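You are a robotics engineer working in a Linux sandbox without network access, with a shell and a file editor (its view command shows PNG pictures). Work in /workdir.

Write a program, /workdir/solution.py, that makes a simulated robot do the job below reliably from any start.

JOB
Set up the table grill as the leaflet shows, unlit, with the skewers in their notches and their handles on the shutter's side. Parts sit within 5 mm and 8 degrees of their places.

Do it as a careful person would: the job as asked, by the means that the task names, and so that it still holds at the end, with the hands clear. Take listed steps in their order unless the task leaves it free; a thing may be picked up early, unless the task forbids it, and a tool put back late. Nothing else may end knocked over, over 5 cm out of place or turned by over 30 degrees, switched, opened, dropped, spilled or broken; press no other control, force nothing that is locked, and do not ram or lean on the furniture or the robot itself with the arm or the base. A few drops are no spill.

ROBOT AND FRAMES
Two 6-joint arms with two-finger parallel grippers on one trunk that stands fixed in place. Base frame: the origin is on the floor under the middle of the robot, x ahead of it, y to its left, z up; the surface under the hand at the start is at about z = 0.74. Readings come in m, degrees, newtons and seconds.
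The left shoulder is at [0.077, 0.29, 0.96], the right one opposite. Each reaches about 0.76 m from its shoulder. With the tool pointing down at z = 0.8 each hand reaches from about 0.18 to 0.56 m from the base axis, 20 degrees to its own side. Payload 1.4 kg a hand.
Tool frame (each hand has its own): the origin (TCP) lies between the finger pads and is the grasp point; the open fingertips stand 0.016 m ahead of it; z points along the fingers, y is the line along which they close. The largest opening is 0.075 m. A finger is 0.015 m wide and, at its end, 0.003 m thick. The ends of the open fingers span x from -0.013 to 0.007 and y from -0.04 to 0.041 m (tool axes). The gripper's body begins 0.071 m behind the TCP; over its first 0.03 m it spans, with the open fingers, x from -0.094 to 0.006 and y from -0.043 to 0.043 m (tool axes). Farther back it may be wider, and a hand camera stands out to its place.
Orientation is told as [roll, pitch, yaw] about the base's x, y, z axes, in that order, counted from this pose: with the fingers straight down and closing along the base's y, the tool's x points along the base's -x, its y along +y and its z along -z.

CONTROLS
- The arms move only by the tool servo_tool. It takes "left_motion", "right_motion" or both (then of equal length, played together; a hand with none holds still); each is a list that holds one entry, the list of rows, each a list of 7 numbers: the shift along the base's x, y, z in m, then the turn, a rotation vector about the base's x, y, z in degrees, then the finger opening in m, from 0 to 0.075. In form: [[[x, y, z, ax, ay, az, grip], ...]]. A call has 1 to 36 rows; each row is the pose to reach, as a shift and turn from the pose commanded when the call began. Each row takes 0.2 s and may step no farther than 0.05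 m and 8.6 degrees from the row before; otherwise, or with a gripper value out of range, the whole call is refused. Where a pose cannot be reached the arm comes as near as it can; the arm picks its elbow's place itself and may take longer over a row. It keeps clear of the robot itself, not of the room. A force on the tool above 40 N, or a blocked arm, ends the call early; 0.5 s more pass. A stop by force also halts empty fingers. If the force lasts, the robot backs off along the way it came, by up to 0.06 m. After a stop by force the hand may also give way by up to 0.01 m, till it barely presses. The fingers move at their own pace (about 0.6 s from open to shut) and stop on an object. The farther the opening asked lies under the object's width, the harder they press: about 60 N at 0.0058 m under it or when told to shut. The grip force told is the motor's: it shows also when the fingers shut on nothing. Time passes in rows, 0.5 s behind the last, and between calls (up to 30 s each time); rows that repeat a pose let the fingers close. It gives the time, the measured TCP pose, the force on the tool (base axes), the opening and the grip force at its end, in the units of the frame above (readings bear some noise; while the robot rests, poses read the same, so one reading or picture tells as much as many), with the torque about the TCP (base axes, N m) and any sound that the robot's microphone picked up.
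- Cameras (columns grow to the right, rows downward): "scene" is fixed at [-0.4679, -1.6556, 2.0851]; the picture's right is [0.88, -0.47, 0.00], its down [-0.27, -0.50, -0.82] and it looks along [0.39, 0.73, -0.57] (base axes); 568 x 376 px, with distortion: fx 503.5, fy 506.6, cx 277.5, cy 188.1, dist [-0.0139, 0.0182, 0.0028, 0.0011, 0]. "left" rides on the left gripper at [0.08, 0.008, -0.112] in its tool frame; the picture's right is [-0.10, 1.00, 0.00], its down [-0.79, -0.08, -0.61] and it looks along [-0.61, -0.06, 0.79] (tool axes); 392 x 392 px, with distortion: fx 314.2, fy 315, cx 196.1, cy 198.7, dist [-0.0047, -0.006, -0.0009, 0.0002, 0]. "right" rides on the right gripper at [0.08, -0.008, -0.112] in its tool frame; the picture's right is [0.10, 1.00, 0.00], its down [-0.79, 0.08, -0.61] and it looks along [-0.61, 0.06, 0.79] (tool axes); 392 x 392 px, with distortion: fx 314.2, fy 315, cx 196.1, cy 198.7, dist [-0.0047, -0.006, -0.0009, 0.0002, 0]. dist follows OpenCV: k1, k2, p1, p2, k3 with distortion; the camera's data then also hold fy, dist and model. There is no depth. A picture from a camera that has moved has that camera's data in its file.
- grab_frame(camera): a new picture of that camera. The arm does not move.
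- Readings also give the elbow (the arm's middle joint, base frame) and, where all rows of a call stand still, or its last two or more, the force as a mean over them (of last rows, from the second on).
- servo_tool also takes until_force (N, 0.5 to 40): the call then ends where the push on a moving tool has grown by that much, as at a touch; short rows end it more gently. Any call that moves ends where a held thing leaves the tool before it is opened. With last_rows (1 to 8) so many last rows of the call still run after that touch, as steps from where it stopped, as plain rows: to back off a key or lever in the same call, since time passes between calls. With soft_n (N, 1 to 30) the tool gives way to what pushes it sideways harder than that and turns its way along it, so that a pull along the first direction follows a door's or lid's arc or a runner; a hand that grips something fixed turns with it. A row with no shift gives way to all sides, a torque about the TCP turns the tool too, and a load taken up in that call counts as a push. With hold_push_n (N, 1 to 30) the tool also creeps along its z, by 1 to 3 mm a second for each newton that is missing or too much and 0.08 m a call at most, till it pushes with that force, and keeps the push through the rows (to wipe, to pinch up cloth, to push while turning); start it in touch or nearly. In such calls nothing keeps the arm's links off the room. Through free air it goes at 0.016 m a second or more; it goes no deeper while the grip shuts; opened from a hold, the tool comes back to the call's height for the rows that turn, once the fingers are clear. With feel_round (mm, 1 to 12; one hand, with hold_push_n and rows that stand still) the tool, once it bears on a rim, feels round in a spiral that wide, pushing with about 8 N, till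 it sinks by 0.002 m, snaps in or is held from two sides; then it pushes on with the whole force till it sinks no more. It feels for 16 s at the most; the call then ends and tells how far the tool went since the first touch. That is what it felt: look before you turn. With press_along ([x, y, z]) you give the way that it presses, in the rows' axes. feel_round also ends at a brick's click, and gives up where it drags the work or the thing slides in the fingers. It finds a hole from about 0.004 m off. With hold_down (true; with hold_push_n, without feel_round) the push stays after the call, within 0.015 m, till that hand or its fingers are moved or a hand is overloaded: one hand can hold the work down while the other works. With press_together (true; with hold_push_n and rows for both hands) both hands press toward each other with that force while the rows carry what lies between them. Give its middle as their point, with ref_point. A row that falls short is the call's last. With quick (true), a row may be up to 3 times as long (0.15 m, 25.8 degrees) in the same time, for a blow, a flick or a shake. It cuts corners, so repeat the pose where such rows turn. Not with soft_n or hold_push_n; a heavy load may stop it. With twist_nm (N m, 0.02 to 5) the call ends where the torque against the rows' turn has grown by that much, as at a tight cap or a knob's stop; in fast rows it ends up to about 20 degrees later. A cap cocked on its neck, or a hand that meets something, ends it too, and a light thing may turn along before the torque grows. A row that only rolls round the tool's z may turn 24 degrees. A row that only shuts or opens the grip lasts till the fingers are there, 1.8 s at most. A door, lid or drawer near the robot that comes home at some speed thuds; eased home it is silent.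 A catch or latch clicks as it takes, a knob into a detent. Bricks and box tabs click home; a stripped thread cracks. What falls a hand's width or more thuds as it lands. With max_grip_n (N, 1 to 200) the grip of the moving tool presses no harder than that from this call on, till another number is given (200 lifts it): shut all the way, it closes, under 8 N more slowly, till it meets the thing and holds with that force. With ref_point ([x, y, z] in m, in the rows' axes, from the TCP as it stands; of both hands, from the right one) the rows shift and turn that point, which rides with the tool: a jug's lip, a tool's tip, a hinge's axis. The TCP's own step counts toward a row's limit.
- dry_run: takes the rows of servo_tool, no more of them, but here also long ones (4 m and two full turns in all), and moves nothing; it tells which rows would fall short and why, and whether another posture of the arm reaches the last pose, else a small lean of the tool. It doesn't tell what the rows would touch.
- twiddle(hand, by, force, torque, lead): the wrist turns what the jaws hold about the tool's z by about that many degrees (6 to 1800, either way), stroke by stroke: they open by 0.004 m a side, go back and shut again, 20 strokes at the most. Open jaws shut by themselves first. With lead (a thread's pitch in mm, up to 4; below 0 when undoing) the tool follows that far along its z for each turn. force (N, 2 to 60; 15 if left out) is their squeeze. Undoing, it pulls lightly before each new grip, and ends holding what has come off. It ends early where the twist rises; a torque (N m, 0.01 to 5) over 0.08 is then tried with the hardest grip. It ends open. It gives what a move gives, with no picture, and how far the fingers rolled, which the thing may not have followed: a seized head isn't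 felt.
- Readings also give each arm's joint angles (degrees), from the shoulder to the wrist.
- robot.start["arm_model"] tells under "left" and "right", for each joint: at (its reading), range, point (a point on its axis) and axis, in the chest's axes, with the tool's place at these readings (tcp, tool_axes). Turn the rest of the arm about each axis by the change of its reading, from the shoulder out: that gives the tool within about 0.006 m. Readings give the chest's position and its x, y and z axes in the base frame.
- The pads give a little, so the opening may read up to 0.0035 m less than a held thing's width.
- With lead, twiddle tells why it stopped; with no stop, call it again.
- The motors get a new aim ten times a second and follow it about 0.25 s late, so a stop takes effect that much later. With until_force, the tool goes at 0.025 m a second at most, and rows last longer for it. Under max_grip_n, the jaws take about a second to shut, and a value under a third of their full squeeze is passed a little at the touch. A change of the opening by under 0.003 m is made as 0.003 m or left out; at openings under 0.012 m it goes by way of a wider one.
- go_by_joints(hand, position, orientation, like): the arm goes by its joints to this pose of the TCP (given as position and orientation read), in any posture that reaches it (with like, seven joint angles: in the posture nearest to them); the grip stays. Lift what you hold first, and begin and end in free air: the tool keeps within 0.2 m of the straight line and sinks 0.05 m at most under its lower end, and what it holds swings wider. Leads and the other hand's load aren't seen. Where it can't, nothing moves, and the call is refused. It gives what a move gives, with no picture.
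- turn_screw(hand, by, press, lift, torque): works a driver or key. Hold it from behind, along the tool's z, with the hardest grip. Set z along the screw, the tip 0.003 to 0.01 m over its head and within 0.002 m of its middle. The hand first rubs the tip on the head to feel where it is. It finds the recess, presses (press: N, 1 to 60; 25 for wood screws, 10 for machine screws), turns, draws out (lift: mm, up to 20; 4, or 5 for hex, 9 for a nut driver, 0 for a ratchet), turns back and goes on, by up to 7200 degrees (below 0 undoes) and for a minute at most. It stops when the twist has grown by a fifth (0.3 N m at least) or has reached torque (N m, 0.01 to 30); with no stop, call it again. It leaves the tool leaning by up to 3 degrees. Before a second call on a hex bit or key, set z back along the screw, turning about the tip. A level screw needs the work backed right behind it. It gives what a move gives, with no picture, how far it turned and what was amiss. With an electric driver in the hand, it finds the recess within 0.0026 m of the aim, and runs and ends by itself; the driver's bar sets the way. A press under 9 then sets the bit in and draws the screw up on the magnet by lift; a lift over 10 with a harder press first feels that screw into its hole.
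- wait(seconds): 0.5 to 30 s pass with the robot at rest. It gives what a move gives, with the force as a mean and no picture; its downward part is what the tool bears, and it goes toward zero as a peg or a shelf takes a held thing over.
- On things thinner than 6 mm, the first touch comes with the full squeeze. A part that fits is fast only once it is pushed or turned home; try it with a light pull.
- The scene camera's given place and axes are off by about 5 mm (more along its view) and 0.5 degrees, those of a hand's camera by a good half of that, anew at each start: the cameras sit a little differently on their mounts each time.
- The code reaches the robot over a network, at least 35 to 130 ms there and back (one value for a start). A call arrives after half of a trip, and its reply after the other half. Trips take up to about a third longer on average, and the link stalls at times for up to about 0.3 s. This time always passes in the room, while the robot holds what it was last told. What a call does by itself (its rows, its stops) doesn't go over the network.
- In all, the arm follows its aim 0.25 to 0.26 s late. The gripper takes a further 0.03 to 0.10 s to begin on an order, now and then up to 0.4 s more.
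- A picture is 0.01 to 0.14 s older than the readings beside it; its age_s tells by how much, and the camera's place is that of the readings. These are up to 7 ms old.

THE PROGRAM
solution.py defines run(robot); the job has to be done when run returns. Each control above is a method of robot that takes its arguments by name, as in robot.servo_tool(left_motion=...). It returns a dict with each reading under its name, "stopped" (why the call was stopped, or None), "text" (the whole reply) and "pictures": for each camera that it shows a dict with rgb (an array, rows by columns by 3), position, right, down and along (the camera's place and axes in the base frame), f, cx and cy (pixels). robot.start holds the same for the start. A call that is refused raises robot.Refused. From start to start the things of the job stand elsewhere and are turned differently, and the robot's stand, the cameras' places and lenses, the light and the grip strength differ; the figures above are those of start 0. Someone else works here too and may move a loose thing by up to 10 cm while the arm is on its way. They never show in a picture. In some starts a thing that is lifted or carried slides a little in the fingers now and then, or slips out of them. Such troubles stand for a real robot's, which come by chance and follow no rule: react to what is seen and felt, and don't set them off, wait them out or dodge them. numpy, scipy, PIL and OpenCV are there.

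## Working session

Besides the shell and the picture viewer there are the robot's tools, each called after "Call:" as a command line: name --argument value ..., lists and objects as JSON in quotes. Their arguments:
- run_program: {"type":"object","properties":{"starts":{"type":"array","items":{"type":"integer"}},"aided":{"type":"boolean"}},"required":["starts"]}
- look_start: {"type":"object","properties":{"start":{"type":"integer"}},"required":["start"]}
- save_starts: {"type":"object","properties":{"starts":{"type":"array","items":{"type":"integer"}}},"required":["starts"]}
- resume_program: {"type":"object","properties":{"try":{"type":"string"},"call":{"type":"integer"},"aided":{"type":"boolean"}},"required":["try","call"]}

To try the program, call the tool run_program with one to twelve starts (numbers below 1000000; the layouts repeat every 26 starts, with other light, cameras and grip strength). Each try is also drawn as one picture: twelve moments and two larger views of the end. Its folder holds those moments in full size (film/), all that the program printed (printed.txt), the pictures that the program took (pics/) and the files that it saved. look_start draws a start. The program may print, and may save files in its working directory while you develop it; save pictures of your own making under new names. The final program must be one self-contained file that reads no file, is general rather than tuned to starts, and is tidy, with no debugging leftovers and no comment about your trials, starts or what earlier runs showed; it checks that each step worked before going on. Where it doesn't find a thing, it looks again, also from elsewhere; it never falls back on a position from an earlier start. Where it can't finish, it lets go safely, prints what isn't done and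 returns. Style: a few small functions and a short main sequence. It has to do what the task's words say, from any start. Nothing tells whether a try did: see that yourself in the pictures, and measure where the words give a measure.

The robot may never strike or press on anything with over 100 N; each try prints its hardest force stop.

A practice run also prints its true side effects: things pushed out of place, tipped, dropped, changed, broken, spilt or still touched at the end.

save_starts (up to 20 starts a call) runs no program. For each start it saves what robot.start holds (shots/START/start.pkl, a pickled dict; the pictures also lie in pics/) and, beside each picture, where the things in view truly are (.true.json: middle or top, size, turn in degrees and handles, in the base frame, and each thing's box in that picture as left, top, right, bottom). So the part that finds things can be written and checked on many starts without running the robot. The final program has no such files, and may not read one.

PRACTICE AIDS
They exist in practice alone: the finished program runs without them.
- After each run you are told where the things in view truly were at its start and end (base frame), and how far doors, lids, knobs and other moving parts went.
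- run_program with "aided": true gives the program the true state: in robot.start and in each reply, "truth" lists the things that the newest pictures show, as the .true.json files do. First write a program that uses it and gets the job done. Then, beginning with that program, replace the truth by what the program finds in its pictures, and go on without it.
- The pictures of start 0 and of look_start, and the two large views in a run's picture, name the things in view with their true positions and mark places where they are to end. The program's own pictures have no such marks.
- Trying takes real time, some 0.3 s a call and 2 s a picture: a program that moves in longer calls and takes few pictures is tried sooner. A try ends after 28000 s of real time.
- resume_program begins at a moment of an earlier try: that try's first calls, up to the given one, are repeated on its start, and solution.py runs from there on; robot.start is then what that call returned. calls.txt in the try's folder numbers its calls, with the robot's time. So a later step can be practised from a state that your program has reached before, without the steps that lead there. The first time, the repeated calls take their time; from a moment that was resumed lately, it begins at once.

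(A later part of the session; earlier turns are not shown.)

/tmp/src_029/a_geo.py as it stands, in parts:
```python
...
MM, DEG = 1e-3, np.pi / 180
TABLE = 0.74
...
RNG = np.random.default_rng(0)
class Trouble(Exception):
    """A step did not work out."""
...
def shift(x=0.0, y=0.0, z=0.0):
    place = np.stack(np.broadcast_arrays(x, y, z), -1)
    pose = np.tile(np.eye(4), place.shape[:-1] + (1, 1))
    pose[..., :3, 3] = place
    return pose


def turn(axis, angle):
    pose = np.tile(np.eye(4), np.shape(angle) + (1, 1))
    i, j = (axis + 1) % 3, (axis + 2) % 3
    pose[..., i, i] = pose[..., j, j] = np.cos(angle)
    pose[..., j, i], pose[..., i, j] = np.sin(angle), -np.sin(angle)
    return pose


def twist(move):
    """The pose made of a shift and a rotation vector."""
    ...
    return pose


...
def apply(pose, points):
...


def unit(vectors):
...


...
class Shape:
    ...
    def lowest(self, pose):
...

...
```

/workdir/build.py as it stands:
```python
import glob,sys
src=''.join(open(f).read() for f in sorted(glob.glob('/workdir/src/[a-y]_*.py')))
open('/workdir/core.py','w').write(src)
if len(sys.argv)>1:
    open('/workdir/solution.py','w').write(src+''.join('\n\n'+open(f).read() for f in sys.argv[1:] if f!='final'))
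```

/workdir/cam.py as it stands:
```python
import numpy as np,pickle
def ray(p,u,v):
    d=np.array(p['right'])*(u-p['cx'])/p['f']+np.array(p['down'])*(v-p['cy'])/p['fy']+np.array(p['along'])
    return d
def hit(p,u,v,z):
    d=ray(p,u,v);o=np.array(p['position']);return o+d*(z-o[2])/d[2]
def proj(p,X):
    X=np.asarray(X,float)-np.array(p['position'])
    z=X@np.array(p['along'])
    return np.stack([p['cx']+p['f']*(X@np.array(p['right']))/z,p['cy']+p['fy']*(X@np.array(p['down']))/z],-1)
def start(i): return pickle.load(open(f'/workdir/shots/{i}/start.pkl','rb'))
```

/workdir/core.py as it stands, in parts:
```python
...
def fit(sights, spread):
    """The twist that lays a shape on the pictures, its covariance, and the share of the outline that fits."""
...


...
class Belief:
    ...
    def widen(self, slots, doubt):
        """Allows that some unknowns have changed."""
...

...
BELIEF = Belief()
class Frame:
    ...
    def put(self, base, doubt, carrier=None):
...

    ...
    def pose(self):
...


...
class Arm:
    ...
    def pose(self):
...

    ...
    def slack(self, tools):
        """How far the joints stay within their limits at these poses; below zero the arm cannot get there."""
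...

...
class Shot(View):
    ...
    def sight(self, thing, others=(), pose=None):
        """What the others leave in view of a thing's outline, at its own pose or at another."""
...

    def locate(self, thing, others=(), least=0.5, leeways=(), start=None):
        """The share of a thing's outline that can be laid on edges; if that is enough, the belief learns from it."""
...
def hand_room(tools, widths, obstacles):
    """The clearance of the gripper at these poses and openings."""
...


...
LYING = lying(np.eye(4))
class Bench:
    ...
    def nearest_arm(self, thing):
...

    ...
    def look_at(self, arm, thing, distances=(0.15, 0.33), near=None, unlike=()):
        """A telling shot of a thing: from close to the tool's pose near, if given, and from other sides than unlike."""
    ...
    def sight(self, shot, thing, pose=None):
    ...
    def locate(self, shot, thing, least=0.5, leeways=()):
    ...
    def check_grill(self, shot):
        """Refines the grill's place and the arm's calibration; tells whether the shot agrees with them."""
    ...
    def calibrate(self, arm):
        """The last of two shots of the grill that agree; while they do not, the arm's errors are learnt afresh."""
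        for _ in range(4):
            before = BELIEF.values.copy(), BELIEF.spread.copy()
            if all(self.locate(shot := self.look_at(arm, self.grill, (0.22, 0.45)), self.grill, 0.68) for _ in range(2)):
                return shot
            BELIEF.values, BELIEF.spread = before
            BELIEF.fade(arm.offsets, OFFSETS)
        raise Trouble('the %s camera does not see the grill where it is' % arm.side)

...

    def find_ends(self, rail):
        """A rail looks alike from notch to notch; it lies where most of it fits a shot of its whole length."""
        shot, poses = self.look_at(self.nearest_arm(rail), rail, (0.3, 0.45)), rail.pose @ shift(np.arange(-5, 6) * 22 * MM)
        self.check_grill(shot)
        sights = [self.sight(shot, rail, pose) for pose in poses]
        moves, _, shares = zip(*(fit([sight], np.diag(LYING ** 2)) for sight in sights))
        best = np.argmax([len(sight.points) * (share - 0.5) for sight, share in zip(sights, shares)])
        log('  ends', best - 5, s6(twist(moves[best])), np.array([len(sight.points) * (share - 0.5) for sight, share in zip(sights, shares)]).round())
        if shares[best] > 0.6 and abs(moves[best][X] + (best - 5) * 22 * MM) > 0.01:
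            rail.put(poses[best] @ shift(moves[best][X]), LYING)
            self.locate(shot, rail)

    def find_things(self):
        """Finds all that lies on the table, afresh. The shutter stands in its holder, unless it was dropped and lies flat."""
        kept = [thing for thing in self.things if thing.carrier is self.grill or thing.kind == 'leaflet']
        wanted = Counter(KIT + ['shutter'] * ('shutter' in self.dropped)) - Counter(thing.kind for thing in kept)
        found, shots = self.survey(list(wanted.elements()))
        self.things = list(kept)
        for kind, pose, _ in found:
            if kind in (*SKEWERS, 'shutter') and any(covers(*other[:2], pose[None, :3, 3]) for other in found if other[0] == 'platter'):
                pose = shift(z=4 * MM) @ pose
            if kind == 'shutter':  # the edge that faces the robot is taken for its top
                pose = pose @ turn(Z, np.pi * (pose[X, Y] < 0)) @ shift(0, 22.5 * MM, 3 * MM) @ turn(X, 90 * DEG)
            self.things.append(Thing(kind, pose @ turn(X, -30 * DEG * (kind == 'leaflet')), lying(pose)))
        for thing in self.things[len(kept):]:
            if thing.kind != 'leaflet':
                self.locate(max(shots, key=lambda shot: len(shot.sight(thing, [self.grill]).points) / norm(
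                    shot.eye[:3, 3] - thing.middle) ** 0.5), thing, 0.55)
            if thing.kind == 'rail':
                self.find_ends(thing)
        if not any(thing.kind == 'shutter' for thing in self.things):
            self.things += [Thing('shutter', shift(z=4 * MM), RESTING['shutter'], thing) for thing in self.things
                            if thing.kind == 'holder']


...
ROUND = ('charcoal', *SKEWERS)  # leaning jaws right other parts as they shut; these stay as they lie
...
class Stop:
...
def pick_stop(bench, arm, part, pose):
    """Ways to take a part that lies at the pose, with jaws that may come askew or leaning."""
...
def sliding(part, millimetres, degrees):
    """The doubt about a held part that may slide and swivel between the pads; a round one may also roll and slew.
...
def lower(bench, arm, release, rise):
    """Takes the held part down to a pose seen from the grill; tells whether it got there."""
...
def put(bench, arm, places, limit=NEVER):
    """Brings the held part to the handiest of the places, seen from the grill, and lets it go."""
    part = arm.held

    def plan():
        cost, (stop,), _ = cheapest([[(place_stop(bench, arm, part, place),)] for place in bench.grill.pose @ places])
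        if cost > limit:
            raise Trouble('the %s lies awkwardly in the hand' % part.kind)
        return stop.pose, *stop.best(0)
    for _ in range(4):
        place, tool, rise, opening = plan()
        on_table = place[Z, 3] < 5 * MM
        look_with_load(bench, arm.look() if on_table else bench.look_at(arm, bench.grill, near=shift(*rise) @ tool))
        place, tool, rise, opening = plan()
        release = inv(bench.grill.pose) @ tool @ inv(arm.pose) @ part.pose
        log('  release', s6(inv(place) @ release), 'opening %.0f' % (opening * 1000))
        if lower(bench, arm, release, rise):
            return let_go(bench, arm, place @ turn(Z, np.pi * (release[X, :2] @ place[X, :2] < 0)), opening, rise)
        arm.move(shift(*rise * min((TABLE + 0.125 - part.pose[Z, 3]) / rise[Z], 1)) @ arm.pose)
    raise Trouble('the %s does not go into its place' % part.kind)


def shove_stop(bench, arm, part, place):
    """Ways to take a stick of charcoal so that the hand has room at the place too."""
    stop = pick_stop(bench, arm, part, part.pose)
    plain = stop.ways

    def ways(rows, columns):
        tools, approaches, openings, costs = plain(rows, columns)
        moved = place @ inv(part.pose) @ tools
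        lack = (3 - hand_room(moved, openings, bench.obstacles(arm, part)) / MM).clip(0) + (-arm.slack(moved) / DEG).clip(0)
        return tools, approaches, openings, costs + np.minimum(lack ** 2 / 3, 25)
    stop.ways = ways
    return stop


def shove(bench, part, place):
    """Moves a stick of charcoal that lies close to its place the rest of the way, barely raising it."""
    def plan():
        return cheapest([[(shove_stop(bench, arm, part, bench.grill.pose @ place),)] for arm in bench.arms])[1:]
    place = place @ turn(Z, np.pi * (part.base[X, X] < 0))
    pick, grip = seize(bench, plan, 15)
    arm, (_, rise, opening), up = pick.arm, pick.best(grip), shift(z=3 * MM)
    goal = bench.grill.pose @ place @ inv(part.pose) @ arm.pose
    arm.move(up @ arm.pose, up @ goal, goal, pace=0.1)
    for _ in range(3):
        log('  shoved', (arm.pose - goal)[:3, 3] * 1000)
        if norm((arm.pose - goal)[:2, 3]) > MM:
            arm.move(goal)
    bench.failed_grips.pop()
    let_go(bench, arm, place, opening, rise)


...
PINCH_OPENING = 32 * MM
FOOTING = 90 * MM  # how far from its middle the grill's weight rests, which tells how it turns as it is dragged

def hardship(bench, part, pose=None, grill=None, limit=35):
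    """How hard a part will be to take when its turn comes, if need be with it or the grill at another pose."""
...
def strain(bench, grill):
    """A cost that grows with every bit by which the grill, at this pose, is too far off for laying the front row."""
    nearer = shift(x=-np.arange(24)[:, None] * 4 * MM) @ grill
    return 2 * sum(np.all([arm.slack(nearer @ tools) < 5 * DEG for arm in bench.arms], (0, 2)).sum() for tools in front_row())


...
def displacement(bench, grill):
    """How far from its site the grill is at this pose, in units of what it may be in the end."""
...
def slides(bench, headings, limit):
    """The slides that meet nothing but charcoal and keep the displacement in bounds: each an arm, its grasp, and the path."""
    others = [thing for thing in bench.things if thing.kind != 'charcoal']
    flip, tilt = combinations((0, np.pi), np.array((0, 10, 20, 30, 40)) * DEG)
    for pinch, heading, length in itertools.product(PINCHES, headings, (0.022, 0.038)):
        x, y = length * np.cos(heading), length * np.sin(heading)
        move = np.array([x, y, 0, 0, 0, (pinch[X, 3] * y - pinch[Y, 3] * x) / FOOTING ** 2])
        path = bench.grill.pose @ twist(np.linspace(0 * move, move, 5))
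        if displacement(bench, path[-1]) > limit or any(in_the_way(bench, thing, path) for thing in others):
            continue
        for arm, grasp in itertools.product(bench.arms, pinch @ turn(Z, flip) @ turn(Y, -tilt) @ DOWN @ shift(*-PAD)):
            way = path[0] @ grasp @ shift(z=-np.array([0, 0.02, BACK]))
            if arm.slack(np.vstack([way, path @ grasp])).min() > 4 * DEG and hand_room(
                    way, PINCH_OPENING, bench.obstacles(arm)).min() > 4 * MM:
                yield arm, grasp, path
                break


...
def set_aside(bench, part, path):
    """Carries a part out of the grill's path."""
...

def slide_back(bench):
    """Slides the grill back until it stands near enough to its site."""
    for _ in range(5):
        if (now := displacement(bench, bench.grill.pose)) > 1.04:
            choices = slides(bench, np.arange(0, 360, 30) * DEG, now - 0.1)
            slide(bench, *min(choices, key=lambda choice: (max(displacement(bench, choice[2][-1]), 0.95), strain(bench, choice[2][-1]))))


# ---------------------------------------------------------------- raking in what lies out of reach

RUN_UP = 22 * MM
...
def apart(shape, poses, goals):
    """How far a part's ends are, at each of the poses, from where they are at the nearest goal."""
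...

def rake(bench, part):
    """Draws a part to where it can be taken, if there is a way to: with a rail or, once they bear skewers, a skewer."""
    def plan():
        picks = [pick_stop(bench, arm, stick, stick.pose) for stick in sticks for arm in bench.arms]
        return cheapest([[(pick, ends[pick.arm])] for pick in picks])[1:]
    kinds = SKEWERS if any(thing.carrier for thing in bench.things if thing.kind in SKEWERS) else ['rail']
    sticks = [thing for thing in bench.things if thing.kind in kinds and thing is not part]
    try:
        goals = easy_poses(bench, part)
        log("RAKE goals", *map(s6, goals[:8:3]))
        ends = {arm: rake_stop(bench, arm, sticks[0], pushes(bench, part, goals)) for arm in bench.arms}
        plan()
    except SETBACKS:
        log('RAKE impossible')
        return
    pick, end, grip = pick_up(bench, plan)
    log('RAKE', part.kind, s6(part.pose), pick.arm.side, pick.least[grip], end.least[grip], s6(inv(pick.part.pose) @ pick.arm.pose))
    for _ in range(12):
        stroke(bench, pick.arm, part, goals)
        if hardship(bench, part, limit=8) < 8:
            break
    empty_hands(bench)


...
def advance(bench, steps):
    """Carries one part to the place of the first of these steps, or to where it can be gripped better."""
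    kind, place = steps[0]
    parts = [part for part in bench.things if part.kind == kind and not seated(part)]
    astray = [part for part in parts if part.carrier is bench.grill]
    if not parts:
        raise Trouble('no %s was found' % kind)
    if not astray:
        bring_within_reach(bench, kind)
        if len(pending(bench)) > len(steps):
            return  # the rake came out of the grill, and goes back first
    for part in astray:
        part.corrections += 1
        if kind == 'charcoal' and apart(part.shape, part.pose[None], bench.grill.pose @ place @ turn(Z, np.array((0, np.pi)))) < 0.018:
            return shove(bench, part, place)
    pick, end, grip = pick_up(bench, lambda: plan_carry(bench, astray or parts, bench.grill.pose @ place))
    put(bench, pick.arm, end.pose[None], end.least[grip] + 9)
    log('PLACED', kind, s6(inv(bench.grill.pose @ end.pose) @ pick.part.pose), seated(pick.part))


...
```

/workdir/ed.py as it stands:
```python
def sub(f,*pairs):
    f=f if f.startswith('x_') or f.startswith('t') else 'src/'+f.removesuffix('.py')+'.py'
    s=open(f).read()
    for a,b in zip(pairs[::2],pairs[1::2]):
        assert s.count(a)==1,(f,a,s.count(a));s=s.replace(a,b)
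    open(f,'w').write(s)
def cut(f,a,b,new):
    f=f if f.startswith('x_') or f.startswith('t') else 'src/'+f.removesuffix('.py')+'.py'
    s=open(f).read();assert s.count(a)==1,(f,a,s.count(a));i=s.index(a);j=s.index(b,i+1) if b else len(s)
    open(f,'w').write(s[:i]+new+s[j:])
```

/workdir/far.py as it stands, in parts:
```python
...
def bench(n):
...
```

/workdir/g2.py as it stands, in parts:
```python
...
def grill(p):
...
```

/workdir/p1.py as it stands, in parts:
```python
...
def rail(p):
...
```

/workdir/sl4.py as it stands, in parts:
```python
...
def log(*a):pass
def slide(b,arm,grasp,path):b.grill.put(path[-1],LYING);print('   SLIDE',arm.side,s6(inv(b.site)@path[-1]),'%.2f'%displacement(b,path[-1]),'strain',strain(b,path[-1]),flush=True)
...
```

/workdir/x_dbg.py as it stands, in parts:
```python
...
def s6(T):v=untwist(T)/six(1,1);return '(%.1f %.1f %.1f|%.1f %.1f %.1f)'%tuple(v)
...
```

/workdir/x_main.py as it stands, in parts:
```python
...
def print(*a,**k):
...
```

```bash
cd /workdir; cat > e40.py <<'EOF'
from ed import *
sub('j_main',"""        if kind == 'charcoal' and apart(part.shape, part.pose[None], bench.grill.pose @ place @ turn(Z, np.array((0, np.pi)))) < 0.018:
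            return shove(bench, part, place)
""","""        if slides_home(part, bench.grill.pose @ place):
            return shove(bench, part, place)
""")
cut('h_hand',"def shove_stop(","    stop = pick_stop(",'''def slides_home(part, place):
    """Whether a part in the grill can be shoved to the place: charcoal over the grate, a rail along its slots."""
    off = apply(inv(place) @ part.pose, np.outer((-0.35, 0.35), part.shape.size * (1, 0, 0)))
    if part.kind == 'rail':
        return abs(off[:, 1:]).max() < 3 * MM and part.pose[Z, Z] > 0.98 and part.corrections < 4
    return part.kind == 'charcoal' and apart(part.shape, part.pose[None], place @ turn(Z, np.array((0, np.pi)))) < 0.018


def shove_stop(bench, arm, part, place):
    """Ways to take a part so that the hand has room at the place too."""
''')
sub('h_hand','"""Moves a stick of charcoal that lies close','"""Moves a part that lies close',
"""    for _ in range(4):
        place, tool, rise, opening = plan()
        on_table""","""    for attempt in range(4):
        place, tool, rise, opening = plan()
        on_table""",
"""        if lower(bench, arm, release, rise):
""","""        if lower(bench, arm, release, rise) or on_table and attempt and part.shape.lowest(part.pose) < TABLE + 15 * MM:
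""",
"""1)) @ arm.pose)
    raise Trouble('the %s does not go""","""1)) @ arm.pose)
        BELIEF.widen(part.slots, sliding(part, 3, 3) if part.kind in ROUND else sliding(part, 6, 7))
    raise Trouble('the %s does not go""")
cut('f_bench',"    def find_ends(","    def find_things(",'''    def find_ends(self, rail):
        """A rail looks alike from notch to notch; it lies where most of it fits a shot of its whole length."""
        shots, offsets = [], np.arange(-5, 6) * 22 * MM
        for _ in range(3):
            shots.append(self.look_at(self.nearest_arm(rail), rail, (0.3, 0.45), unlike=shots))
            self.check_grill(shots[-1])
            sights = [self.sight(shots[-1], rail, pose) for pose in rail.pose @ shift(offsets)]
            moves, _, shares = zip(*(fit([sight], np.diag(LYING ** 2)) for sight in sights))
            best = np.argmax([len(sight.points) * (share - 0.5) for sight, share in zip(sights, shares)])
            log('  ends', best - 5, '%.2f' % shares[best], s6(twist(moves[best])))
            if abs(offsets[best] + moves[best][X]) < 0.01:
                return
            if shares[best] > 0.77 or len(shots) == 3 and shares[best] > 0.6:
                rail.put(rail.pose @ shift(offsets[best] + moves[best][X]), LYING)
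                self.locate(shots[-1], rail)
                return

''')
sub('f_bench',"""        if not any(thing.kind == 'shutter' for thing in self.things):
""","""        if not kept:
            self.site = self.grill.pose  # known best now, and not yet touched
        if not any(thing.kind == 'shutter' for thing in self.things):
""")
sub('i_slide',"nearer = shift(x=-np.arange(24)[:, None] * 4 * MM) @ grill","nearer = shift(x=(3 - np.arange(27))[:, None] * 4 * MM) @ grill",
"""            if arm.slack(np.vstack([way, path @ grasp])).min() > 4 * DEG and hand_room(
""","""            lead = shift(*LEAD * unit((path[-1] @ grasp - way[0])[:3, 3])) @ path[-1:] @ grasp
            if arm.slack(np.vstack([way, path @ grasp, lead])).min() > 4 * DEG and hand_room(
""",
"FOOTING = ","LEAD = 30 * MM  # how far the arm's aim must run ahead to drag the grill\nFOOTING = ")
cut('i_slide',"def slide_back(","\n\n# ----",'''def slide_back(bench):
    """Slides the grill back until it stands near enough to its site: by its ends if it can, since that takes less force."""
    def cost(choice):
        _, grasp, path = choice
        return max(displacement(bench, path[-1]), 0.95) + 5 * abs(grasp[Y, 3]) + strain(bench, path[-1]) / 500 + RNG.uniform(0, 0.05)
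    for _ in range(7):
        now = displacement(bench, bench.grill.pose)
        if choices := now > 1.04 and list(slides(bench, np.arange(0, 360, 30) * DEG, now - 0.1)):
            slide(bench, *min(choices, key=cost))
''')
EOF
PYTHONPATH=. python e40.py && python build.py && cat sl4.py; cat t16.py | head -40; grep -n "LIMITS" src/a_geo.py
```

```text
import sys
exec(open('/workdir/far.py').read().split("if __name__=='__main__':\n  for n in range")[0])
def log(*a):pass
def slide(b,arm,grasp,path):b.grill.put(path[-1],LYING);print('   SLIDE',arm.side,s6(inv(b.site)@path[-1]),'%.2f'%displacement(b,path[-1]),'strain',strain(b,path[-1]),flush=True)
_sa=set_aside
def set_aside(b,p,path):_sa(b,p,path);print('   ASIDE',p.middle*1000)
def rake(b,p):print('   RAKE',p.kind)
for n in map(int,sys.argv[1:]):
    out=[];b=bench(n);t=time.time();s=strain(b,b.grill.pose);print(n,'strain',s,flush=True)
    if s<=6 and n not in(1,11,15,24):continue
    bring_within_reach(b,'shutter')
    print('  ',[(p.kind,round(float(h),1)) for p in b.things if p.kind in GRIPS and (h:=hardship(b,p))>6],'%.0fs'%(time.time()-t),flush=True)
    b.things=[t for t in b.things if t.kind not in('charcoal','pan','grate','shutter')]
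    bring_within_reach(b,'rail')
    print('  ',[(p.kind,round(float(h),1)) for p in b.things if p.kind in GRIPS and (h:=hardship(b,p))>6],'%.0fs'%(time.time()-t),flush=True)
# offline run with a perfect robot and the true layout
import sys,os,time
os.makedirs('/tmp/fake',exist_ok=True)
exec(open('/workdir/core.py').read());exec(open('/workdir/x_dbg.py').read())
import core,t14,ds
from cam import start
class Fake:
    class Refused(Exception):pass
    def __init__(s,n):
        s.start=start(n);s.r={k:v for k,v in s.start.items()};s.width=0.01
    def grab_frame(s,camera):
        a=next(a for a in D.bench.arms if a.side==camera);c=a.reading@a.camera.base
        return dict(pictures={camera:dict(s.start['pictures'][camera],position=c[:3,3],right=c[:3,0],down=c[:3,1],along=c[:3,2])})
    def servo_tool(s,**k):
        for side in('left','right'):
            if side+'_motion' in k:
                rows=np.array(k[side+'_motion'][0]);d=np.diff(np.vstack([0*rows[0],rows]),axis=0)
                assert len(rows)<=36 and norm(d[:,:3],axis=1).max()<=.05
                R=Rotation.from_rotvec(np.vstack([[0,0,0],rows[:,3:6]]),degrees=True);assert (R[1:]*R[:-1].inv()).magnitude().max()<8.6*DEG
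                s.r[side+'_position']=s.r[side+'_position']+rows[-1,:3]
                s.r[side+'_orientation']=(R[-1]*Rotation.from_euler('xyz',s.r[side+'_orientation'],degrees=True)).as_euler('xyz',degrees=True)
                s.r[side+'_gripper_width']=max(rows[-1,6],s.width)
        return dict(s.r,stopped=None)
Shot.locate=lambda *a,**k:1.0
fit_with_leeway=lambda s,sp,*l,**k:(setattr(D,'sights',[]),(np.zeros(6),sp,1.0,0))[1]
_take=take
def take(bench,pick,grip,*a):
    R.width=grips(pick.part.kind)[2][grip];out.append('%s %s%.1f'%(pick.part.kind[:3],pick.arm.side[0],pick.least[grip]));return _take(bench,pick,grip,*a)
_ch=cheapest
def cheapest(plans,*a):
    r=_ch(plans,*a);D.cost=r[0];return r
_pc=plan_carry
def plan_carry(*a):
    r=_pc(*a);out.append('|%.1f'%D.cost);return r
def layout(n):
    return pickle.load(open('/workdir/layouts.pkl','rb'))[n]
if __name__=='__main__':
  for n in map(int,sys.argv[1:]):
    os.chdir('/workdir');R=Fake(n);BELIEF.__init__();T,leaf=layout(n);b=Bench(Spy(R));out=[];t0=time.time();os.chdir('/tmp/fake')
    for k,p in T:
257:LIMITS = np.array([(-135, -70, 37, -86, -75, -116), (135, 116, 165, 86, 75, 116)]) * DEG
```

```bash
cd /workdir; cat > e41.py <<'EOF'
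from ed import *
sub('f_bench',"""        if not kept:
            self.site = self.grill.pose  # known best now, and not yet touched
""","","""        self.things = list(kept)
""","""        self.site, self.things = self.site if self.things else self.grill.pose, list(kept)
""")
EOF
PYTHONPATH=. python e41.py && python build.py; export OMP_NUM_THREADS=1; (timeout 280 python sl4.py 8 16 0 2 3 4 5 6 7 9 10 12 13 14 > /tmp/a.txt 2>&1 &  timeout 280 python sl4.py 23 17 18 19 20 21 22 25 1 11 15 24 > /tmp/b.txt 2>&1; wait); cat /tmp/a.txt /tmp/b.txt
```

```text
8 strain 54
   ASIDE [446.089 369.578 751.5  ]
   SLIDE right (11.0 -19.1 0.0|0.0 0.0 -16.4) 0.75 strain 18
   ASIDE [546.342 380.509 751.5  ]
   SLIDE right (19.9 -56.0 0.0|0.0 0.0 -8.6) 1.38 strain 4
   [('leek', 6.5), ('chicken', 14.1)] 34s
   SLIDE right (11.9 -35.5 0.0|0.0 0.0 7.8) 0.87 strain 16
   RAKE chicken
   [('leek', 6.5), ('chicken', 14.1)] 38s
16 strain 54
   ASIDE [483.611 373.302 751.5  ]
   SLIDE right (-19.0 -32.9 0.0|0.0 0.0 -28.4) 1.29 strain 10
   SLIDE left (-17.9 -70.9 0.0|0.0 0.0 -0.0) 1.70 strain 0
   [('charcoal', 35.0), ('leek', 35.0)] 35s
   SLIDE left (-17.9 -48.9 0.0|0.0 0.0 -19.0) 1.21 strain 8
   SLIDE right (-22.1 -27.3 0.0|0.0 0.0 -2.5) 0.82 strain 24
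   RAKE leek
   [('leek', 35.0)] 40s
0 strain 0
2 strain 0
3 strain 0
4 strain 0
5 strain 0
6 strain 0
7 strain 0
9 strain 0
10 strain 0
12 strain 0
13 strain 2
14 strain 0
23 strain 52
   ASIDE [489.752 459.309 751.5  ]
   SLIDE left (0.0 -38.0 0.0|0.0 0.0 21.5) 0.98 strain 2
   [('charcoal', 35.0), ('leek', 35.0)] 34s
   RAKE leek
   [('leek', 35.0)] 37s
17 strain 0
18 strain 2
19 strain 0
20 strain 0
21 strain 0
22 strain 0
25 strain 0
1 strain 0
   SLIDE left (19.1 -11.0 0.0|0.0 0.0 7.8) 0.51 strain 0
   [] 96s
   [] 98s
11 strain 0
   SLIDE left (11.0 -19.1 0.0|0.0 0.0 -16.4) 0.75 strain 0
   [('charcoal', 9.4), ('leek', 6.9)] 104s
   [('leek', 6.9)] 106s
15 strain 0
```

```bash
cd /workdir; cat > e42.py <<'EOF'
from ed import *
sub('j_main',"""        rake(bench, part)
""","""        if kind == 'rail' and hardship(bench, part, limit=16) < 16:
            set_aside(bench, part, [bench.grill.pose])
        else:
            rake(bench, part)
""")
EOF
PYTHONPATH=. python e42.py && python build.py x_dbg.py x_main.py; cp -r src /tmp/src_030; export OMP_NUM_THREADS=1; timeout 100 python t16.py 3 | tail -3; python -c "
import random;r=random.SystemRandom();print([ (n,n%26) for n in r.sample(range(300,1000),5)])"
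```

```text
3 83 257MB |1.7 shu l0.0 |1.1 pan r1.1 |1.3 gra r1.3 |0.1 gra r0.0 |3.0 cha r0.7 |1.8 cha r0.7 |3.2 cha l1.3 |1.8 cha r0.8 |0.9 rai r0.3 |0.4 rai r0.0 |0.3 chi l0.3 |0.5 lee l0.5 |0.8 chi l0.5 |13.1 lee l7.6 |6.5 chi l4.5
[(424, 8), (575, 3), (759, 5), (383, 19), (586, 14)]
```

Call:
run_program --starts '[242,250,575,759,383,586]' --aided true

```text
start 242: the program ran to its end; ended at 1354 s after 573 calls; force stops 0; side effects: none; picture: runs/030_start242/film.png
truly, at the start (base frame, m): ash pan middle [0.727, -0.309, 0.752], turned -81.0 degrees; fire grate middle [0.428, -0.237, 0.752], turned -87.0 degrees; fire grate middle [0.56, -0.264, 0.752], turned -81.0 degrees; charcoal stick middle [0.415, -0.363, 0.751], turned 5.0 degrees; charcoal stick middle [0.585, -0.396, 0.751], turned -25.0 degrees; charcoal stick middle [0.509, 0.039, 0.751], turned -88.0 degrees; charcoal stick middle [0.506, -0.07, 0.751], turned -93.0 degrees; vent shutter middle [0.414, 0.271, 0.766], turned -107.0 degrees; skewer rail middle [0.402, -0.018, 0.752], turned -90.0 degrees; skewer rail middle [0.455, -0.017, 0.752], turned -85.0 degrees; chicken skewer middle [0.49, 0.225, 0.754], turned 0.0 degrees; leek skewer middle [0.609, 0.225, 0.754], turned 175.0 degrees; chicken skewer middle [0.538, 0.225, 0.754], turned 0.0 degrees; leek skewer middle [0.682, 0.225, 0.754], turned 0.0 degrees; chicken skewer middle [0.75, 0.158, 0.75], turned -171.0 degrees; shutter holder middle [0.414, 0.271, 0.748], turned -107.0 degrees
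truly, at the end (base frame, m): fire grate middle [0.544, 0.028, 0.798], turned -80.0 degrees; fire grate middle [0.563, -0.083, 0.798], turned -80.0 degrees; charcoal stick middle [0.569, 0.036, 0.803], turned -75.0 degrees; charcoal stick middle [0.585, -0.078, 0.803], turned 100.0 degrees; charcoal stick middle [0.521, 0.024, 0.803], turned 100.0 degrees; charcoal stick middle [0.538, -0.08, 0.803], turned -84.0 degrees; vent shutter middle [0.484, -0.038, 0.779], turned 100.0 degrees; skewer rail middle [0.402, -0.024, 0.752], turned -90.0 degrees; skewer rail middle [0.455, -0.017, 0.752], turned -85.0 degrees; chicken skewer middle [0.49, 0.225, 0.754], turned 0.0 degrees; leek skewer middle [0.609, 0.225, 0.754], turned 175.0 degrees; chicken skewer middle [0.538, 0.225, 0.754], turned 0.0 degrees; leek skewer middle [0.682, 0.225, 0.754], turned 0.0 degrees; chicken skewer middle [0.75, 0.158, 0.75], turned -171.0 degrees; shutter holder middle [0.414, 0.271, 0.748], turned -107.0 degrees
371 no way to handle the charcoal
420 no way to handle the charcoal
466 no way to handle the charcoal
518 no way to handle the charcoal
564 no way to handle the charcoal
left 8 carries 13
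15 seen; char 3.7 5/0, char 4.4, chic 190.7 80/0, chic 192.5 80/0, chic 267.3 89/0, leek 242.6 75/0, leek 275.5 80/0, rail 103.8 -5/0, rail 138.7 -10/0

start 250: the program ran to its end; ended at 2230 s after 1026 calls; force stops 0; side effects: none; picture: runs/030_start250/film.png
truly, at the start (base frame, m): ash pan middle [0.72, -0.291, 0.752], turned -87.0 degrees; fire grate middle [0.438, -0.254, 0.752], turned -84.0 degrees; fire grate middle [0.557, -0.24, 0.752], turned -89.0 degrees; charcoal stick middle [0.447, -0.356, 0.751], turned 160.0 degrees; charcoal stick middle [0.606, -0.394, 0.751], turned 20.0 degrees; charcoal stick middle [0.494, -0.11, 0.751], turned -102.0 degrees; vent shutter middle [0.402, 0.227, 0.766], turned -109.0 degrees; skewer rail middle [0.393, 0.024, 0.752], turned -92.0 degrees; skewer rail middle [0.449, -0.024, 0.752], turned -89.0 degrees; chicken skewer middle [0.484, 0.227, 0.754], turned 2.0 degrees; leek skewer middle [0.654, 0.261, 0.754], turned 3.0 degrees; chicken skewer middle [0.532, 0.229, 0.754], turned 2.0 degrees; leek skewer middle [0.789, 0.241, 0.75], turned 16.0 degrees; chicken skewer middle [0.58, 0.231, 0.754], turned 2.0 degrees; shutter holder middle [0.402, 0.227, 0.748], turned -109.0 degrees; drilled slat middle [0.406, -0.529, 0.75], turned 0.0 degrees
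truly, at the end (base frame, m): fire grate middle [0.58, -0.078, 0.798], turned -88.0 degrees; charcoal stick middle [0.6, 0.033, 0.803], turned 92.0 degrees; charcoal stick middle [0.605, -0.08, 0.803], turned 99.0 degrees; vent shutter middle [0.507, -0.025, 0.779], turned 92.0 degrees; skewer rail middle [0.534, -0.024, 0.839], turned -88.0 degrees; skewer rail middle [0.619, -0.022, 0.839], turned -88.0 degrees; chicken skewer middle [0.556, 0.064, 0.846], turned -88.0 degrees; leek skewer middle [0.558, 0.021, 0.846], turned -88.0 degrees; chicken skewer middle [0.563, -0.112, 0.846], turned -88.0 degrees; leek skewer middle [0.562, -0.067, 0.846], turned -88.0 degrees; chicken skewer middle [0.562, -0.024, 0.846], turned -88.0 degrees; shutter holder middle [0.402, 0.227, 0.748], turned -109.0 degrees
548 stopped in row 3 (left hand): the held thing left the tool; 
828 stopped in row 5 (left hand): the held thing left the tool; 
874 something is in the way to the leek
The grill is set up.
left 0 carries 23
14 seen; char 3.7 7/0

start 575: the program ran to its end; ended at 1098 s after 582 calls; force stops 0; side effects: none; picture: runs/030_start575/film.png
truly, at the start (base frame, m): ash pan middle [0.648, -0.189, 0.752], turned 94.0 degrees; fire grate middle [0.352, -0.282, 0.752], turned -86.0 degrees; fire grate middle [0.487, -0.269, 0.752], turned -83.0 degrees; charcoal stick middle [0.307, -0.376, 0.751], turned 8.0 degrees; charcoal stick middle [0.451, -0.373, 0.751], turned 5.0 degrees; charcoal stick middle [0.391, 0.041, 0.751], turned 98.0 degrees; charcoal stick middle [0.268, -0.165, 0.751], turned -94.0 degrees; vent shutter middle [0.302, 0.227, 0.766], turned -85.0 degrees; skewer rail middle [0.31, 0.018, 0.752], turned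 -91.0 degrees; skewer rail middle [0.34, -0.013, 0.752], turned -90.0 degrees; chicken skewer middle [0.383, 0.244, 0.754], turned 1.0 degrees; leek skewer middle [0.527, 0.248, 0.754], turned 1.0 degrees; chicken skewer middle [0.432, 0.22, 0.754], turned 1.0 degrees; leek skewer middle [0.672, 0.098, 0.75], turned 176.0 degrees; chicken skewer middle [0.479, 0.246, 0.754], turned 1.0 degrees; shutter holder middle [0.302, 0.227, 0.748], turned -85.0 degrees
truly, at the end (base frame, m): fire grate middle [0.517, 0.019, 0.798], turned -90.0 degrees; charcoal stick middle [0.539, 0.017, 0.803], turned 90.0 degrees; charcoal stick middle [0.543, -0.095, 0.803], turned 92.0 degrees; vent shutter middle [0.447, -0.038, 0.779], turned -90.0 degrees; skewer rail middle [0.474, -0.038, 0.839], turned 90.0 degrees; skewer rail middle [0.559, -0.038, 0.839], turned -90.0 degrees; chicken skewer middle [0.5, 0.051, 0.846], turned -90.0 degrees; leek skewer middle [0.499, 0.006, 0.846], turned -90.0 degrees; chicken skewer middle [0.501, -0.039, 0.846], turned -90.0 degrees; leek skewer middle [0.501, -0.082, 0.846], turned -90.0 degrees; chicken skewer middle [0.499, -0.127, 0.846], turned -90.0 degrees; shutter holder middle [0.302, 0.227, 0.748], turned -86.0 degrees; drilled slat middle [0.306, -0.529, 0.75], turned 0.0 degrees; skewer platter middle [0.479, 0.245, 0.744], turned -89.0 degrees; drilled slat middle [0.362, -0.529, 0.75], turned 0.0 degrees
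169 stopped in row 9 (right hand): the held thing left the tool;
The grill is set up.
left 0 carries 18
15 seen; char 2.2 0/179, char 3.7

start 759: the program ran to its end; ended at 1778 s after 851 calls; force stops 0; side effects: none; picture: runs/030_start759/film.png
truly, at the start (base frame, m): ash pan middle [0.592, -0.139, 0.752], turned -95.0 degrees; fire grate middle [0.34, -0.117, 0.752], turned 171.0 degrees; fire grate middle [0.468, -0.114, 0.752], turned -89.0 degrees; charcoal stick middle [0.306, -0.226, 0.751], turned 150.0 degrees; charcoal stick middle [0.453, -0.223, 0.751], turned -170.0 degrees; charcoal stick middle [0.648, 0.174, 0.751], turned -23.0 degrees; charcoal stick middle [0.405, 0.141, 0.751], turned -93.0 degrees; skewer rail middle [0.308, 0.095, 0.752], turned -86.0 degrees; skewer rail middle [0.354, 0.09, 0.752], turned -92.0 degrees; chicken skewer middle [0.388, 0.387, 0.754], turned 6.0 degrees; leek skewer middle [0.531, 0.402, 0.754], turned 6.0 degrees; chicken skewer middle [0.435, 0.392, 0.754], turned 6.0 degrees; leek skewer middle [0.665, 0.414, 0.75], turned 91.0 degrees; chicken skewer middle [0.483, 0.397, 0.754], turned 6.0 degrees; clay table grill middle [0.51, 0.113, 0.79], turned -90.0 degrees; shutter holder middle [0.308, 0.372, 0.748], turned -92.0 degrees
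truly, at the end (base frame, m): fire grate middle [0.517, 0.17, 0.798], turned 90.0 degrees; fire grate middle [0.517, 0.055, 0.798], turned -90.0 degrees; charcoal stick middle [0.493, 0.171, 0.803], turned 90.0 degrees; charcoal stick middle [0.541, 0.056, 0.803], turned -85.0 degrees; charcoal stick middle [0.495, 0.054, 0.803], turned -90.0 degrees; charcoal stick middle [0.541, 0.168, 0.803], turned -93.0 degrees; vent shutter middle [0.446, 0.113, 0.779], turned -91.0 degrees; skewer rail middle [0.559, 0.111, 0.839], turned 90.0 degrees; skewer rail middle [0.473, 0.112, 0.839], turned 90.0 degrees; chicken skewer middle [0.5, 0.2, 0.846], turned -90.0 degrees; leek skewer middle [0.501, 0.156, 0.846], turned -90.0 degrees; chicken skewer middle [0.501, 0.112, 0.846], turned -90.0 degrees; leek skewer middle [0.502, 0.068, 0.846], turned -90.0 degrees; chicken skewer middle [0.501, 0.024, 0.846], turned -90.0 degrees; drilled slat middle [0.306, -0.379, 0.75], turned 0.0 degrees; shutter holder middle [0.308, 0.372, 0.748], turned -92.0 degrees
186 the charcoal was not gripped well
242 stopped in row 5 (left hand): the held thing left the tool; 
359 stopped in row 5 (left hand): the held thing left the tool; 
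411 stopped in row 4 (left hand): the held thing left the tool; 
464 stopped in row 5 (left hand): the held thing left the tool; 
533 no way to handle the charcoal
The grill is set up.
left 0 carries 24
15 seen; char 2.3 5/0, char 4.3

start 383: the program ran to its end; ended at 1025 s after 538 calls; force stops 0; side effects: none; picture: runs/030_start383/film.png
truly, at the start (base frame, m): ash pan middle [0.569, -0.151, 0.752], turned 91.0 degrees; fire grate middle [0.281, -0.107, 0.752], turned -98.0 degrees; fire grate middle [0.46, -0.099, 0.752], turned -88.0 degrees; charcoal stick middle [0.299, -0.228, 0.751], turned 135.0 degrees; charcoal stick middle [0.42, -0.222, 0.751], turned -28.0 degrees; charcoal stick middle [0.333, 0.202, 0.751], turned -87.0 degrees; charcoal stick middle [0.356, 0.022, 0.751], turned -84.0 degrees; vent shutter middle [0.252, 0.405, 0.766], turned -87.0 degrees; skewer rail middle [0.234, 0.175, 0.752], turned 78.0 degrees; skewer rail middle [0.296, 0.112, 0.752], turned -90.0 degrees; chicken skewer middle [0.342, 0.412, 0.754], turned -3.0 degrees; chicken skewer middle [0.39, 0.41, 0.754], turned -3.0 degrees; leek skewer middle [0.475, 0.427, 0.754], turned -159.0 degrees; chicken skewer middle [0.615, 0.352, 0.75], turned -180.0 degrees; clay table grill middle [0.461, 0.113, 0.79], turned -90.0 degrees; shutter holder middle [0.252, 0.405, 0.748], turned -87.0 degrees
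truly, at the end (base frame, m): fire grate middle [0.468, 0.171, 0.798], turned 90.0 degrees; fire grate middle [0.467, 0.056, 0.798], turned -89.0 degrees; charcoal stick middle [0.491, 0.168, 0.803], turned -92.0 degrees; charcoal stick middle [0.49, 0.057, 0.803], turned -90.0 degrees; vent shutter middle [0.397, 0.112, 0.779], turned -90.0 degrees; skewer rail middle [0.423, 0.111, 0.839], turned -90.0 degrees; skewer rail middle [0.509, 0.112, 0.839], turned -90.0 degrees; chicken skewer middle [0.449, 0.2, 0.846], turned -90.0 degrees; leek skewer middle [0.45, 0.068, 0.846], turned -90.0 degrees; chicken skewer middle [0.45, 0.112, 0.846], turned -89.0 degrees; leek skewer middle [0.449, 0.156, 0.846], turned -90.0 degrees; chicken skewer middle [0.45, 0.024, 0.846], turned -90.0 degrees; drilled slat middle [0.256, -0.379, 0.75], turned 0.0 degrees; drilled slat middle [0.312, -0.379, 0.75], turned 0.0 degrees; shutter holder middle [0.252, 0.405, 0.748], turned -87.0 degrees; drilled slat middle [0.368, -0.379, 0.75], turned 0.0 degrees
224 the fingers did not get round the charcoal
The grill is set up.
left 0 carries 17
15 seen;

start 586: the program ran to its end; ended at 939 s after 495 calls; force stops 0; side effects: none; picture: runs/030_start586/film.png
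truly, at the start (base frame, m): ash pan middle [0.514, 0.472, 0.752], turned -46.0 degrees; fire grate middle [0.409, 0.134, 0.752], turned -18.0 degrees; fire grate middle [0.533, 0.238, 0.752], turned -39.0 degrees; charcoal stick middle [0.467, -0.002, 0.751], turned -43.0 degrees; charcoal stick middle [0.663, 0.291, 0.751], turned 85.0 degrees; charcoal stick middle [0.229, 0.404, 0.751], turned -45.0 degrees; charcoal stick middle [0.593, 0.339, 0.751], turned 53.0 degrees; vent shutter middle [0.044, 0.477, 0.766], turned -40.0 degrees; skewer rail middle [0.224, 0.286, 0.752], turned -42.0 degrees; skewer rail middle [0.254, 0.321, 0.752], turned -42.0 degrees; chicken skewer middle [0.093, 0.538, 0.754], turned 44.0 degrees; leek skewer middle [0.194, 0.645, 0.754], turned -130.0 degrees; chicken skewer middle [0.127, 0.571, 0.754], turned 44.0 degrees; leek skewer middle [0.319, 0.674, 0.75], turned -126.0 degrees; chicken skewer middle [0.162, 0.604, 0.754], turned 44.0 degrees; shutter holder middle [0.044, 0.477, 0.748], turned -40.0 degrees
truly, at the end (base frame, m): ash pan middle [0.392, 0.409, 0.772], turned -45.0 degrees; fire grate middle [0.351, 0.452, 0.798], turned -45.0 degrees; fire grate middle [0.429, 0.369, 0.798], turned -45.0 degrees; charcoal stick middle [0.445, 0.388, 0.803], turned -46.0 degrees; charcoal stick middle [0.412, 0.352, 0.803], turned -45.0 degrees; charcoal stick middle [0.37, 0.466, 0.803], turned -45.0 degrees; charcoal stick middle [0.334, 0.431, 0.803], turned -44.0 degrees; vent shutter middle [0.342, 0.36, 0.779], turned 135.0 degrees; skewer rail middle [0.361, 0.379, 0.839], turned -45.0 degrees; skewer rail middle [0.421, 0.44, 0.839], turned -45.0 degrees; chicken skewer middle [0.442, 0.335, 0.846], turned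 -45.0 degrees; leek skewer middle [0.348, 0.428, 0.846], turned -45.0 degrees; chicken skewer middle [0.318, 0.459, 0.846], turned -45.0 degrees; leek skewer middle [0.412, 0.367, 0.846], turned -45.0 degrees; chicken skewer middle [0.38, 0.398, 0.846], turned -45.0 degrees; clay table grill middle [0.387, 0.405, 0.79], turned -45.0 degrees
153 the charcoal is not where it was
The grill is set up.
left 0 carries 16
15 seen; grat 3.6
```

```bash
cd /workdir; grep -nE "barred|after|slide|PLACED|inspected|FAILED|TROUBLE|release|shoved|CHECKPOINT|cheapest" runs/030_start242/log.txt | awk -F'[][]' '$2>0' | cut -c1-170 | grep -vE "cheapest [0-6]\." | head -120
```

```text
64:[48] CHECKPOINT 15 cpu 26 wall 125
73:[48]   cheapest 15.5 0.9s
74:[48]   cheapest 15.5 0.8s
75:[48] barred 0 strain 54
121:[48]   cheapest 15.5 0.8s
127:[48]   cheapest 15.5 0.9s
128:[48]   after (11.0 -19.1 -0.0|-0.0 -0.0 -16.4) 50.53597640991211 89.53597640991211 14
132:[48]   cheapest 15.5 0.9s
138:[48]   cheapest 15.5 0.9s
160:[62]   release (-0.0 -0.0 2.0|4.0 -0.0 0.0) opening 35
169:[69]   before release TRUE [-361.  -103.9  -49.8] yaw 87 tilt 6
182:[82]   slide short [-13.4  -4.2  -0. ] [9.3 2.  0.5]
184:[83]   slide short [-6.9 -1.9 -0. ] [10.7  6.3 -0.5]
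186:[84]   slide short [-1.6 -0.5 -0. ] [11.7  6.5  0.1]
204:[89]   cheapest inf 1.1s
205:[89]   cheapest inf 1.1s
206:[89] barred 0 strain 16
238:[89]   cheapest inf 1.1s
245:[89]   cheapest inf 1.1s
247:[89]   after (-0.0 -38.0 0.0|0.0 -0.0 21.5) 68.0 82.0 0
253:[89]   cheapest inf 1.1s
260:[89]   cheapest inf 1.1s
280:[101]   release (0.0 0.0 2.0|-0.0 -0.0 -0.0) opening 34
295:[112]   before release TRUE [ -90.1 -201.8  -45.8] yaw 14 tilt 7
308:[125]   slide short [-6.5 -8.5 -0. ] [7.6 6.8 0.2]
310:[126]   slide short [ 2.9 -5.3 -0. ] [ 8.7  9.9 -0.2]
312:[127]   slide short [ 4.9 -1.6 -0. ] [ 0.9  9.1 -1. ]
314:[128]   slide short [ 6.1  0.2 -0. ] [-6.4  6.7 -1.3]
316:[129]   slide short [ 4.3  0.6 -0. ] [-9.4  6.9  0.7]
318:[130]   slide short [ 3.   0.2 -0. ] [-12.4   5.   -3.3]
320:[131]   slide short [ 2.3  1.1 -0. ] [-9.3  7.3 -0.9]
342:[136] barred 0 strain 4
362:[149]   release (-0.0 1.8 20.6|15.0 0.0 0.0) opening 11
376:[157]   before release TRUE [ 1.  -4.5 18.9] yaw 0 tilt 14
383:[162]   inspected shutter 0.96 err [-0.6  0.7  0.3] tilt 0 TRUE [ 0.9  0.6 -0.1] yaw 0 tilt 0
384:[162] PLACED shutter (0.3 1.6 0.2|0.6 -0.1 -0.2) True
385:[162] CHECKPOINT 14 cpu 89 wall 449
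386:[162] barred 0 strain 4
407:[177]   release (-0.0 -0.8 6.7|-4.0 0.0 -0.0) opening 47
420:[185]   before release TRUE [-1.9  1.   7.5] yaw 1 tilt 5
427:[190]   inspected pan 0.80/0.86/0.91 err [-0.4  0.2  0.3] tilt 0 TRUE [-1.3 -1.2 -0.5] yaw 0 tilt 0
428:[190] PLACED pan (-1.7 -1.0 -0.2|-0.0 -0.1 -0.0) True
429:[190] CHECKPOINT 13 cpu 96 wall 505
434:[190] barred 0 strain 4
459:[204]   release (0.0 0.8 4.4|4.0 0.0 -0.0) opening 43
475:[214]   before release TRUE [ 1.8 -2.   6. ] yaw 1 tilt 4
482:[219]   inspected grate 0.80/0.83/0.85 err [-1.   1.1 -0.3] tilt 0 TRUE [ 2. -1.  0.] yaw 1 tilt 0
483:[219] PLACED grate (2.5 0.1 -0.3|-0.1 -0.3 0.2) True
484:[219] CHECKPOINT 12 cpu 106 wall 573
487:[219] barred 0 strain 4
508:[233]   release (-0.0 0.0 1.0|-0.0 -0.0 0.0) opening 43
524:[243]   before release TRUE [2.9 0.4 6. ] yaw 0 tilt 0
531:[248]   inspected grate 0.89/0.91 err [0.1 0.3 0. ] tilt 0 TRUE [2.9 0.4 0. ] yaw 0 tilt 0
532:[248] PLACED grate (1.5 0.7 0.0|0.1 -0.1 -0.2) True
533:[248] CHECKPOINT 11 cpu 113 wall 647
536:[248] barred 0 strain 4
558:[260]   release (-0.0 -0.0 2.0|8.0 -0.0 0.0) opening 33
569:[267]   before release TRUE [-2.3 -2.4  6.2] yaw 1 tilt 16
581:[276]   inspected charcoal 0.94 err [ 1.1  0.9 -0.2] tilt 0 TRUE [-1.8  0.5  0.2] yaw 4 tilt 0
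582:[276] PLACED charcoal (-0.6 1.4 -0.0|-0.0 0.0 3.9) True
583:[276] CHECKPOINT 10 cpu 127 wall 723
586:[276] barred 0 strain 4
607:[288]   release (0.0 -0.0 6.0|0.0 -18.8 179.0) opening 34
618:[295]   before release TRUE [ 2.4 -2.7  8.2] yaw 0 tilt 11
630:[304]   inspected charcoal 1.03 err [ 1.  -0.2 -0.2] tilt 0 TRUE [ 1.8 -0.6  0.2] yaw 0 tilt 0
631:[304] PLACED charcoal (2.8 -0.7 -0.0|-0.0 0.0 179.6) True
632:[304] CHECKPOINT 9 cpu 140 wall 798
635:[304] barred 0 strain 4
661:[319]   release (-0.0 0.0 2.0|0.0 6.3 179.9) opening 28
674:[327]   before release TRUE [2.4 2.1 5.2] yaw 0 tilt 4
686:[336]   inspected charcoal 1.22 err [-1.   0.6 -0.2] tilt 0 TRUE [2.2 1.1 0.2] yaw 0 tilt 0
687:[336] PLACED charcoal (1.3 1.7 -0.0|-0.0 0.0 178.9) True
688:[336] CHECKPOINT 8 cpu 158 wall 887
689:[336] barred 0 strain 4
691:[336]   cheapest inf 6.5s
693:[336]   cheapest 15.5 45.3s
713:[348]   cheapest 10.9 0.3s
717:[350]   cheapest 11.1 0.3s
718:[350]   release (-0.0 0.0 18.0|-0.0 6.3 179.9) opening 27
735:[360]   before release TRUE [-2.1  1.4 20.2] yaw 0 tilt 4
750:[371]   inspected charcoal 0.84/0.79/0.77 err [-0.7  0.5 -0.2] tilt 0 TRUE [-4.4 -0.2  0.2] yaw -4 tilt 0
751:[371] PLACED charcoal (-5.1 0.3 -0.0|0.0 -0.0 176.9) False
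752:[371] CHECKPOINT 8 cpu 226 wall 1043
753:[371] TROUBLE in cheapest : no way to handle the charcoal
754:[371] FAILED no way to handle the charcoal
768:[382]   inspected charcoal 1.12 err [-0.5  0.1 -0.2] tilt 0 TRUE [-4.4 -0.2  0.2] yaw -4 tilt 0
813:[420] CHECKPOINT 8 cpu 300 wall 1240
814:[420] TROUBLE in cheapest : no way to handle the charcoal
815:[420] FAILED no way to handle the charcoal
829:[430]   inspected charcoal 1.36 err [-2.3 -0.6 -0.2] tilt 0 TRUE [-4.4 -0.2  0.2] yaw -4 tilt 0
870:[466] CHECKPOINT 8 cpu 353 wall 1396
871:[466] TROUBLE in cheapest : no way to handle the charcoal
872:[466] FAILED no way to handle the charcoal
886:[476]   inspected charcoal 1.14 err [-1.3  0.1 -0.2] tilt 0 TRUE [-4.4 -0.2  0.2] yaw -4 tilt 0
935:[518] CHECKPOINT 8 cpu 413 wall 1580
936:[518] TROUBLE in cheapest : no way to handle the charcoal
937:[518] FAILED no way to handle the charcoal
951:[528]   inspected charcoal 1.13 err [-1.2 -0.3 -0.2] tilt 0 TRUE [-4.4 -0.2  0.2] yaw -4 tilt 0
993:[564] CHECKPOINT 8 cpu 471 wall 1744
994:[564] TROUBLE in cheapest : no way to handle the charcoal
995:[564] FAILED no way to handle the charcoal
```

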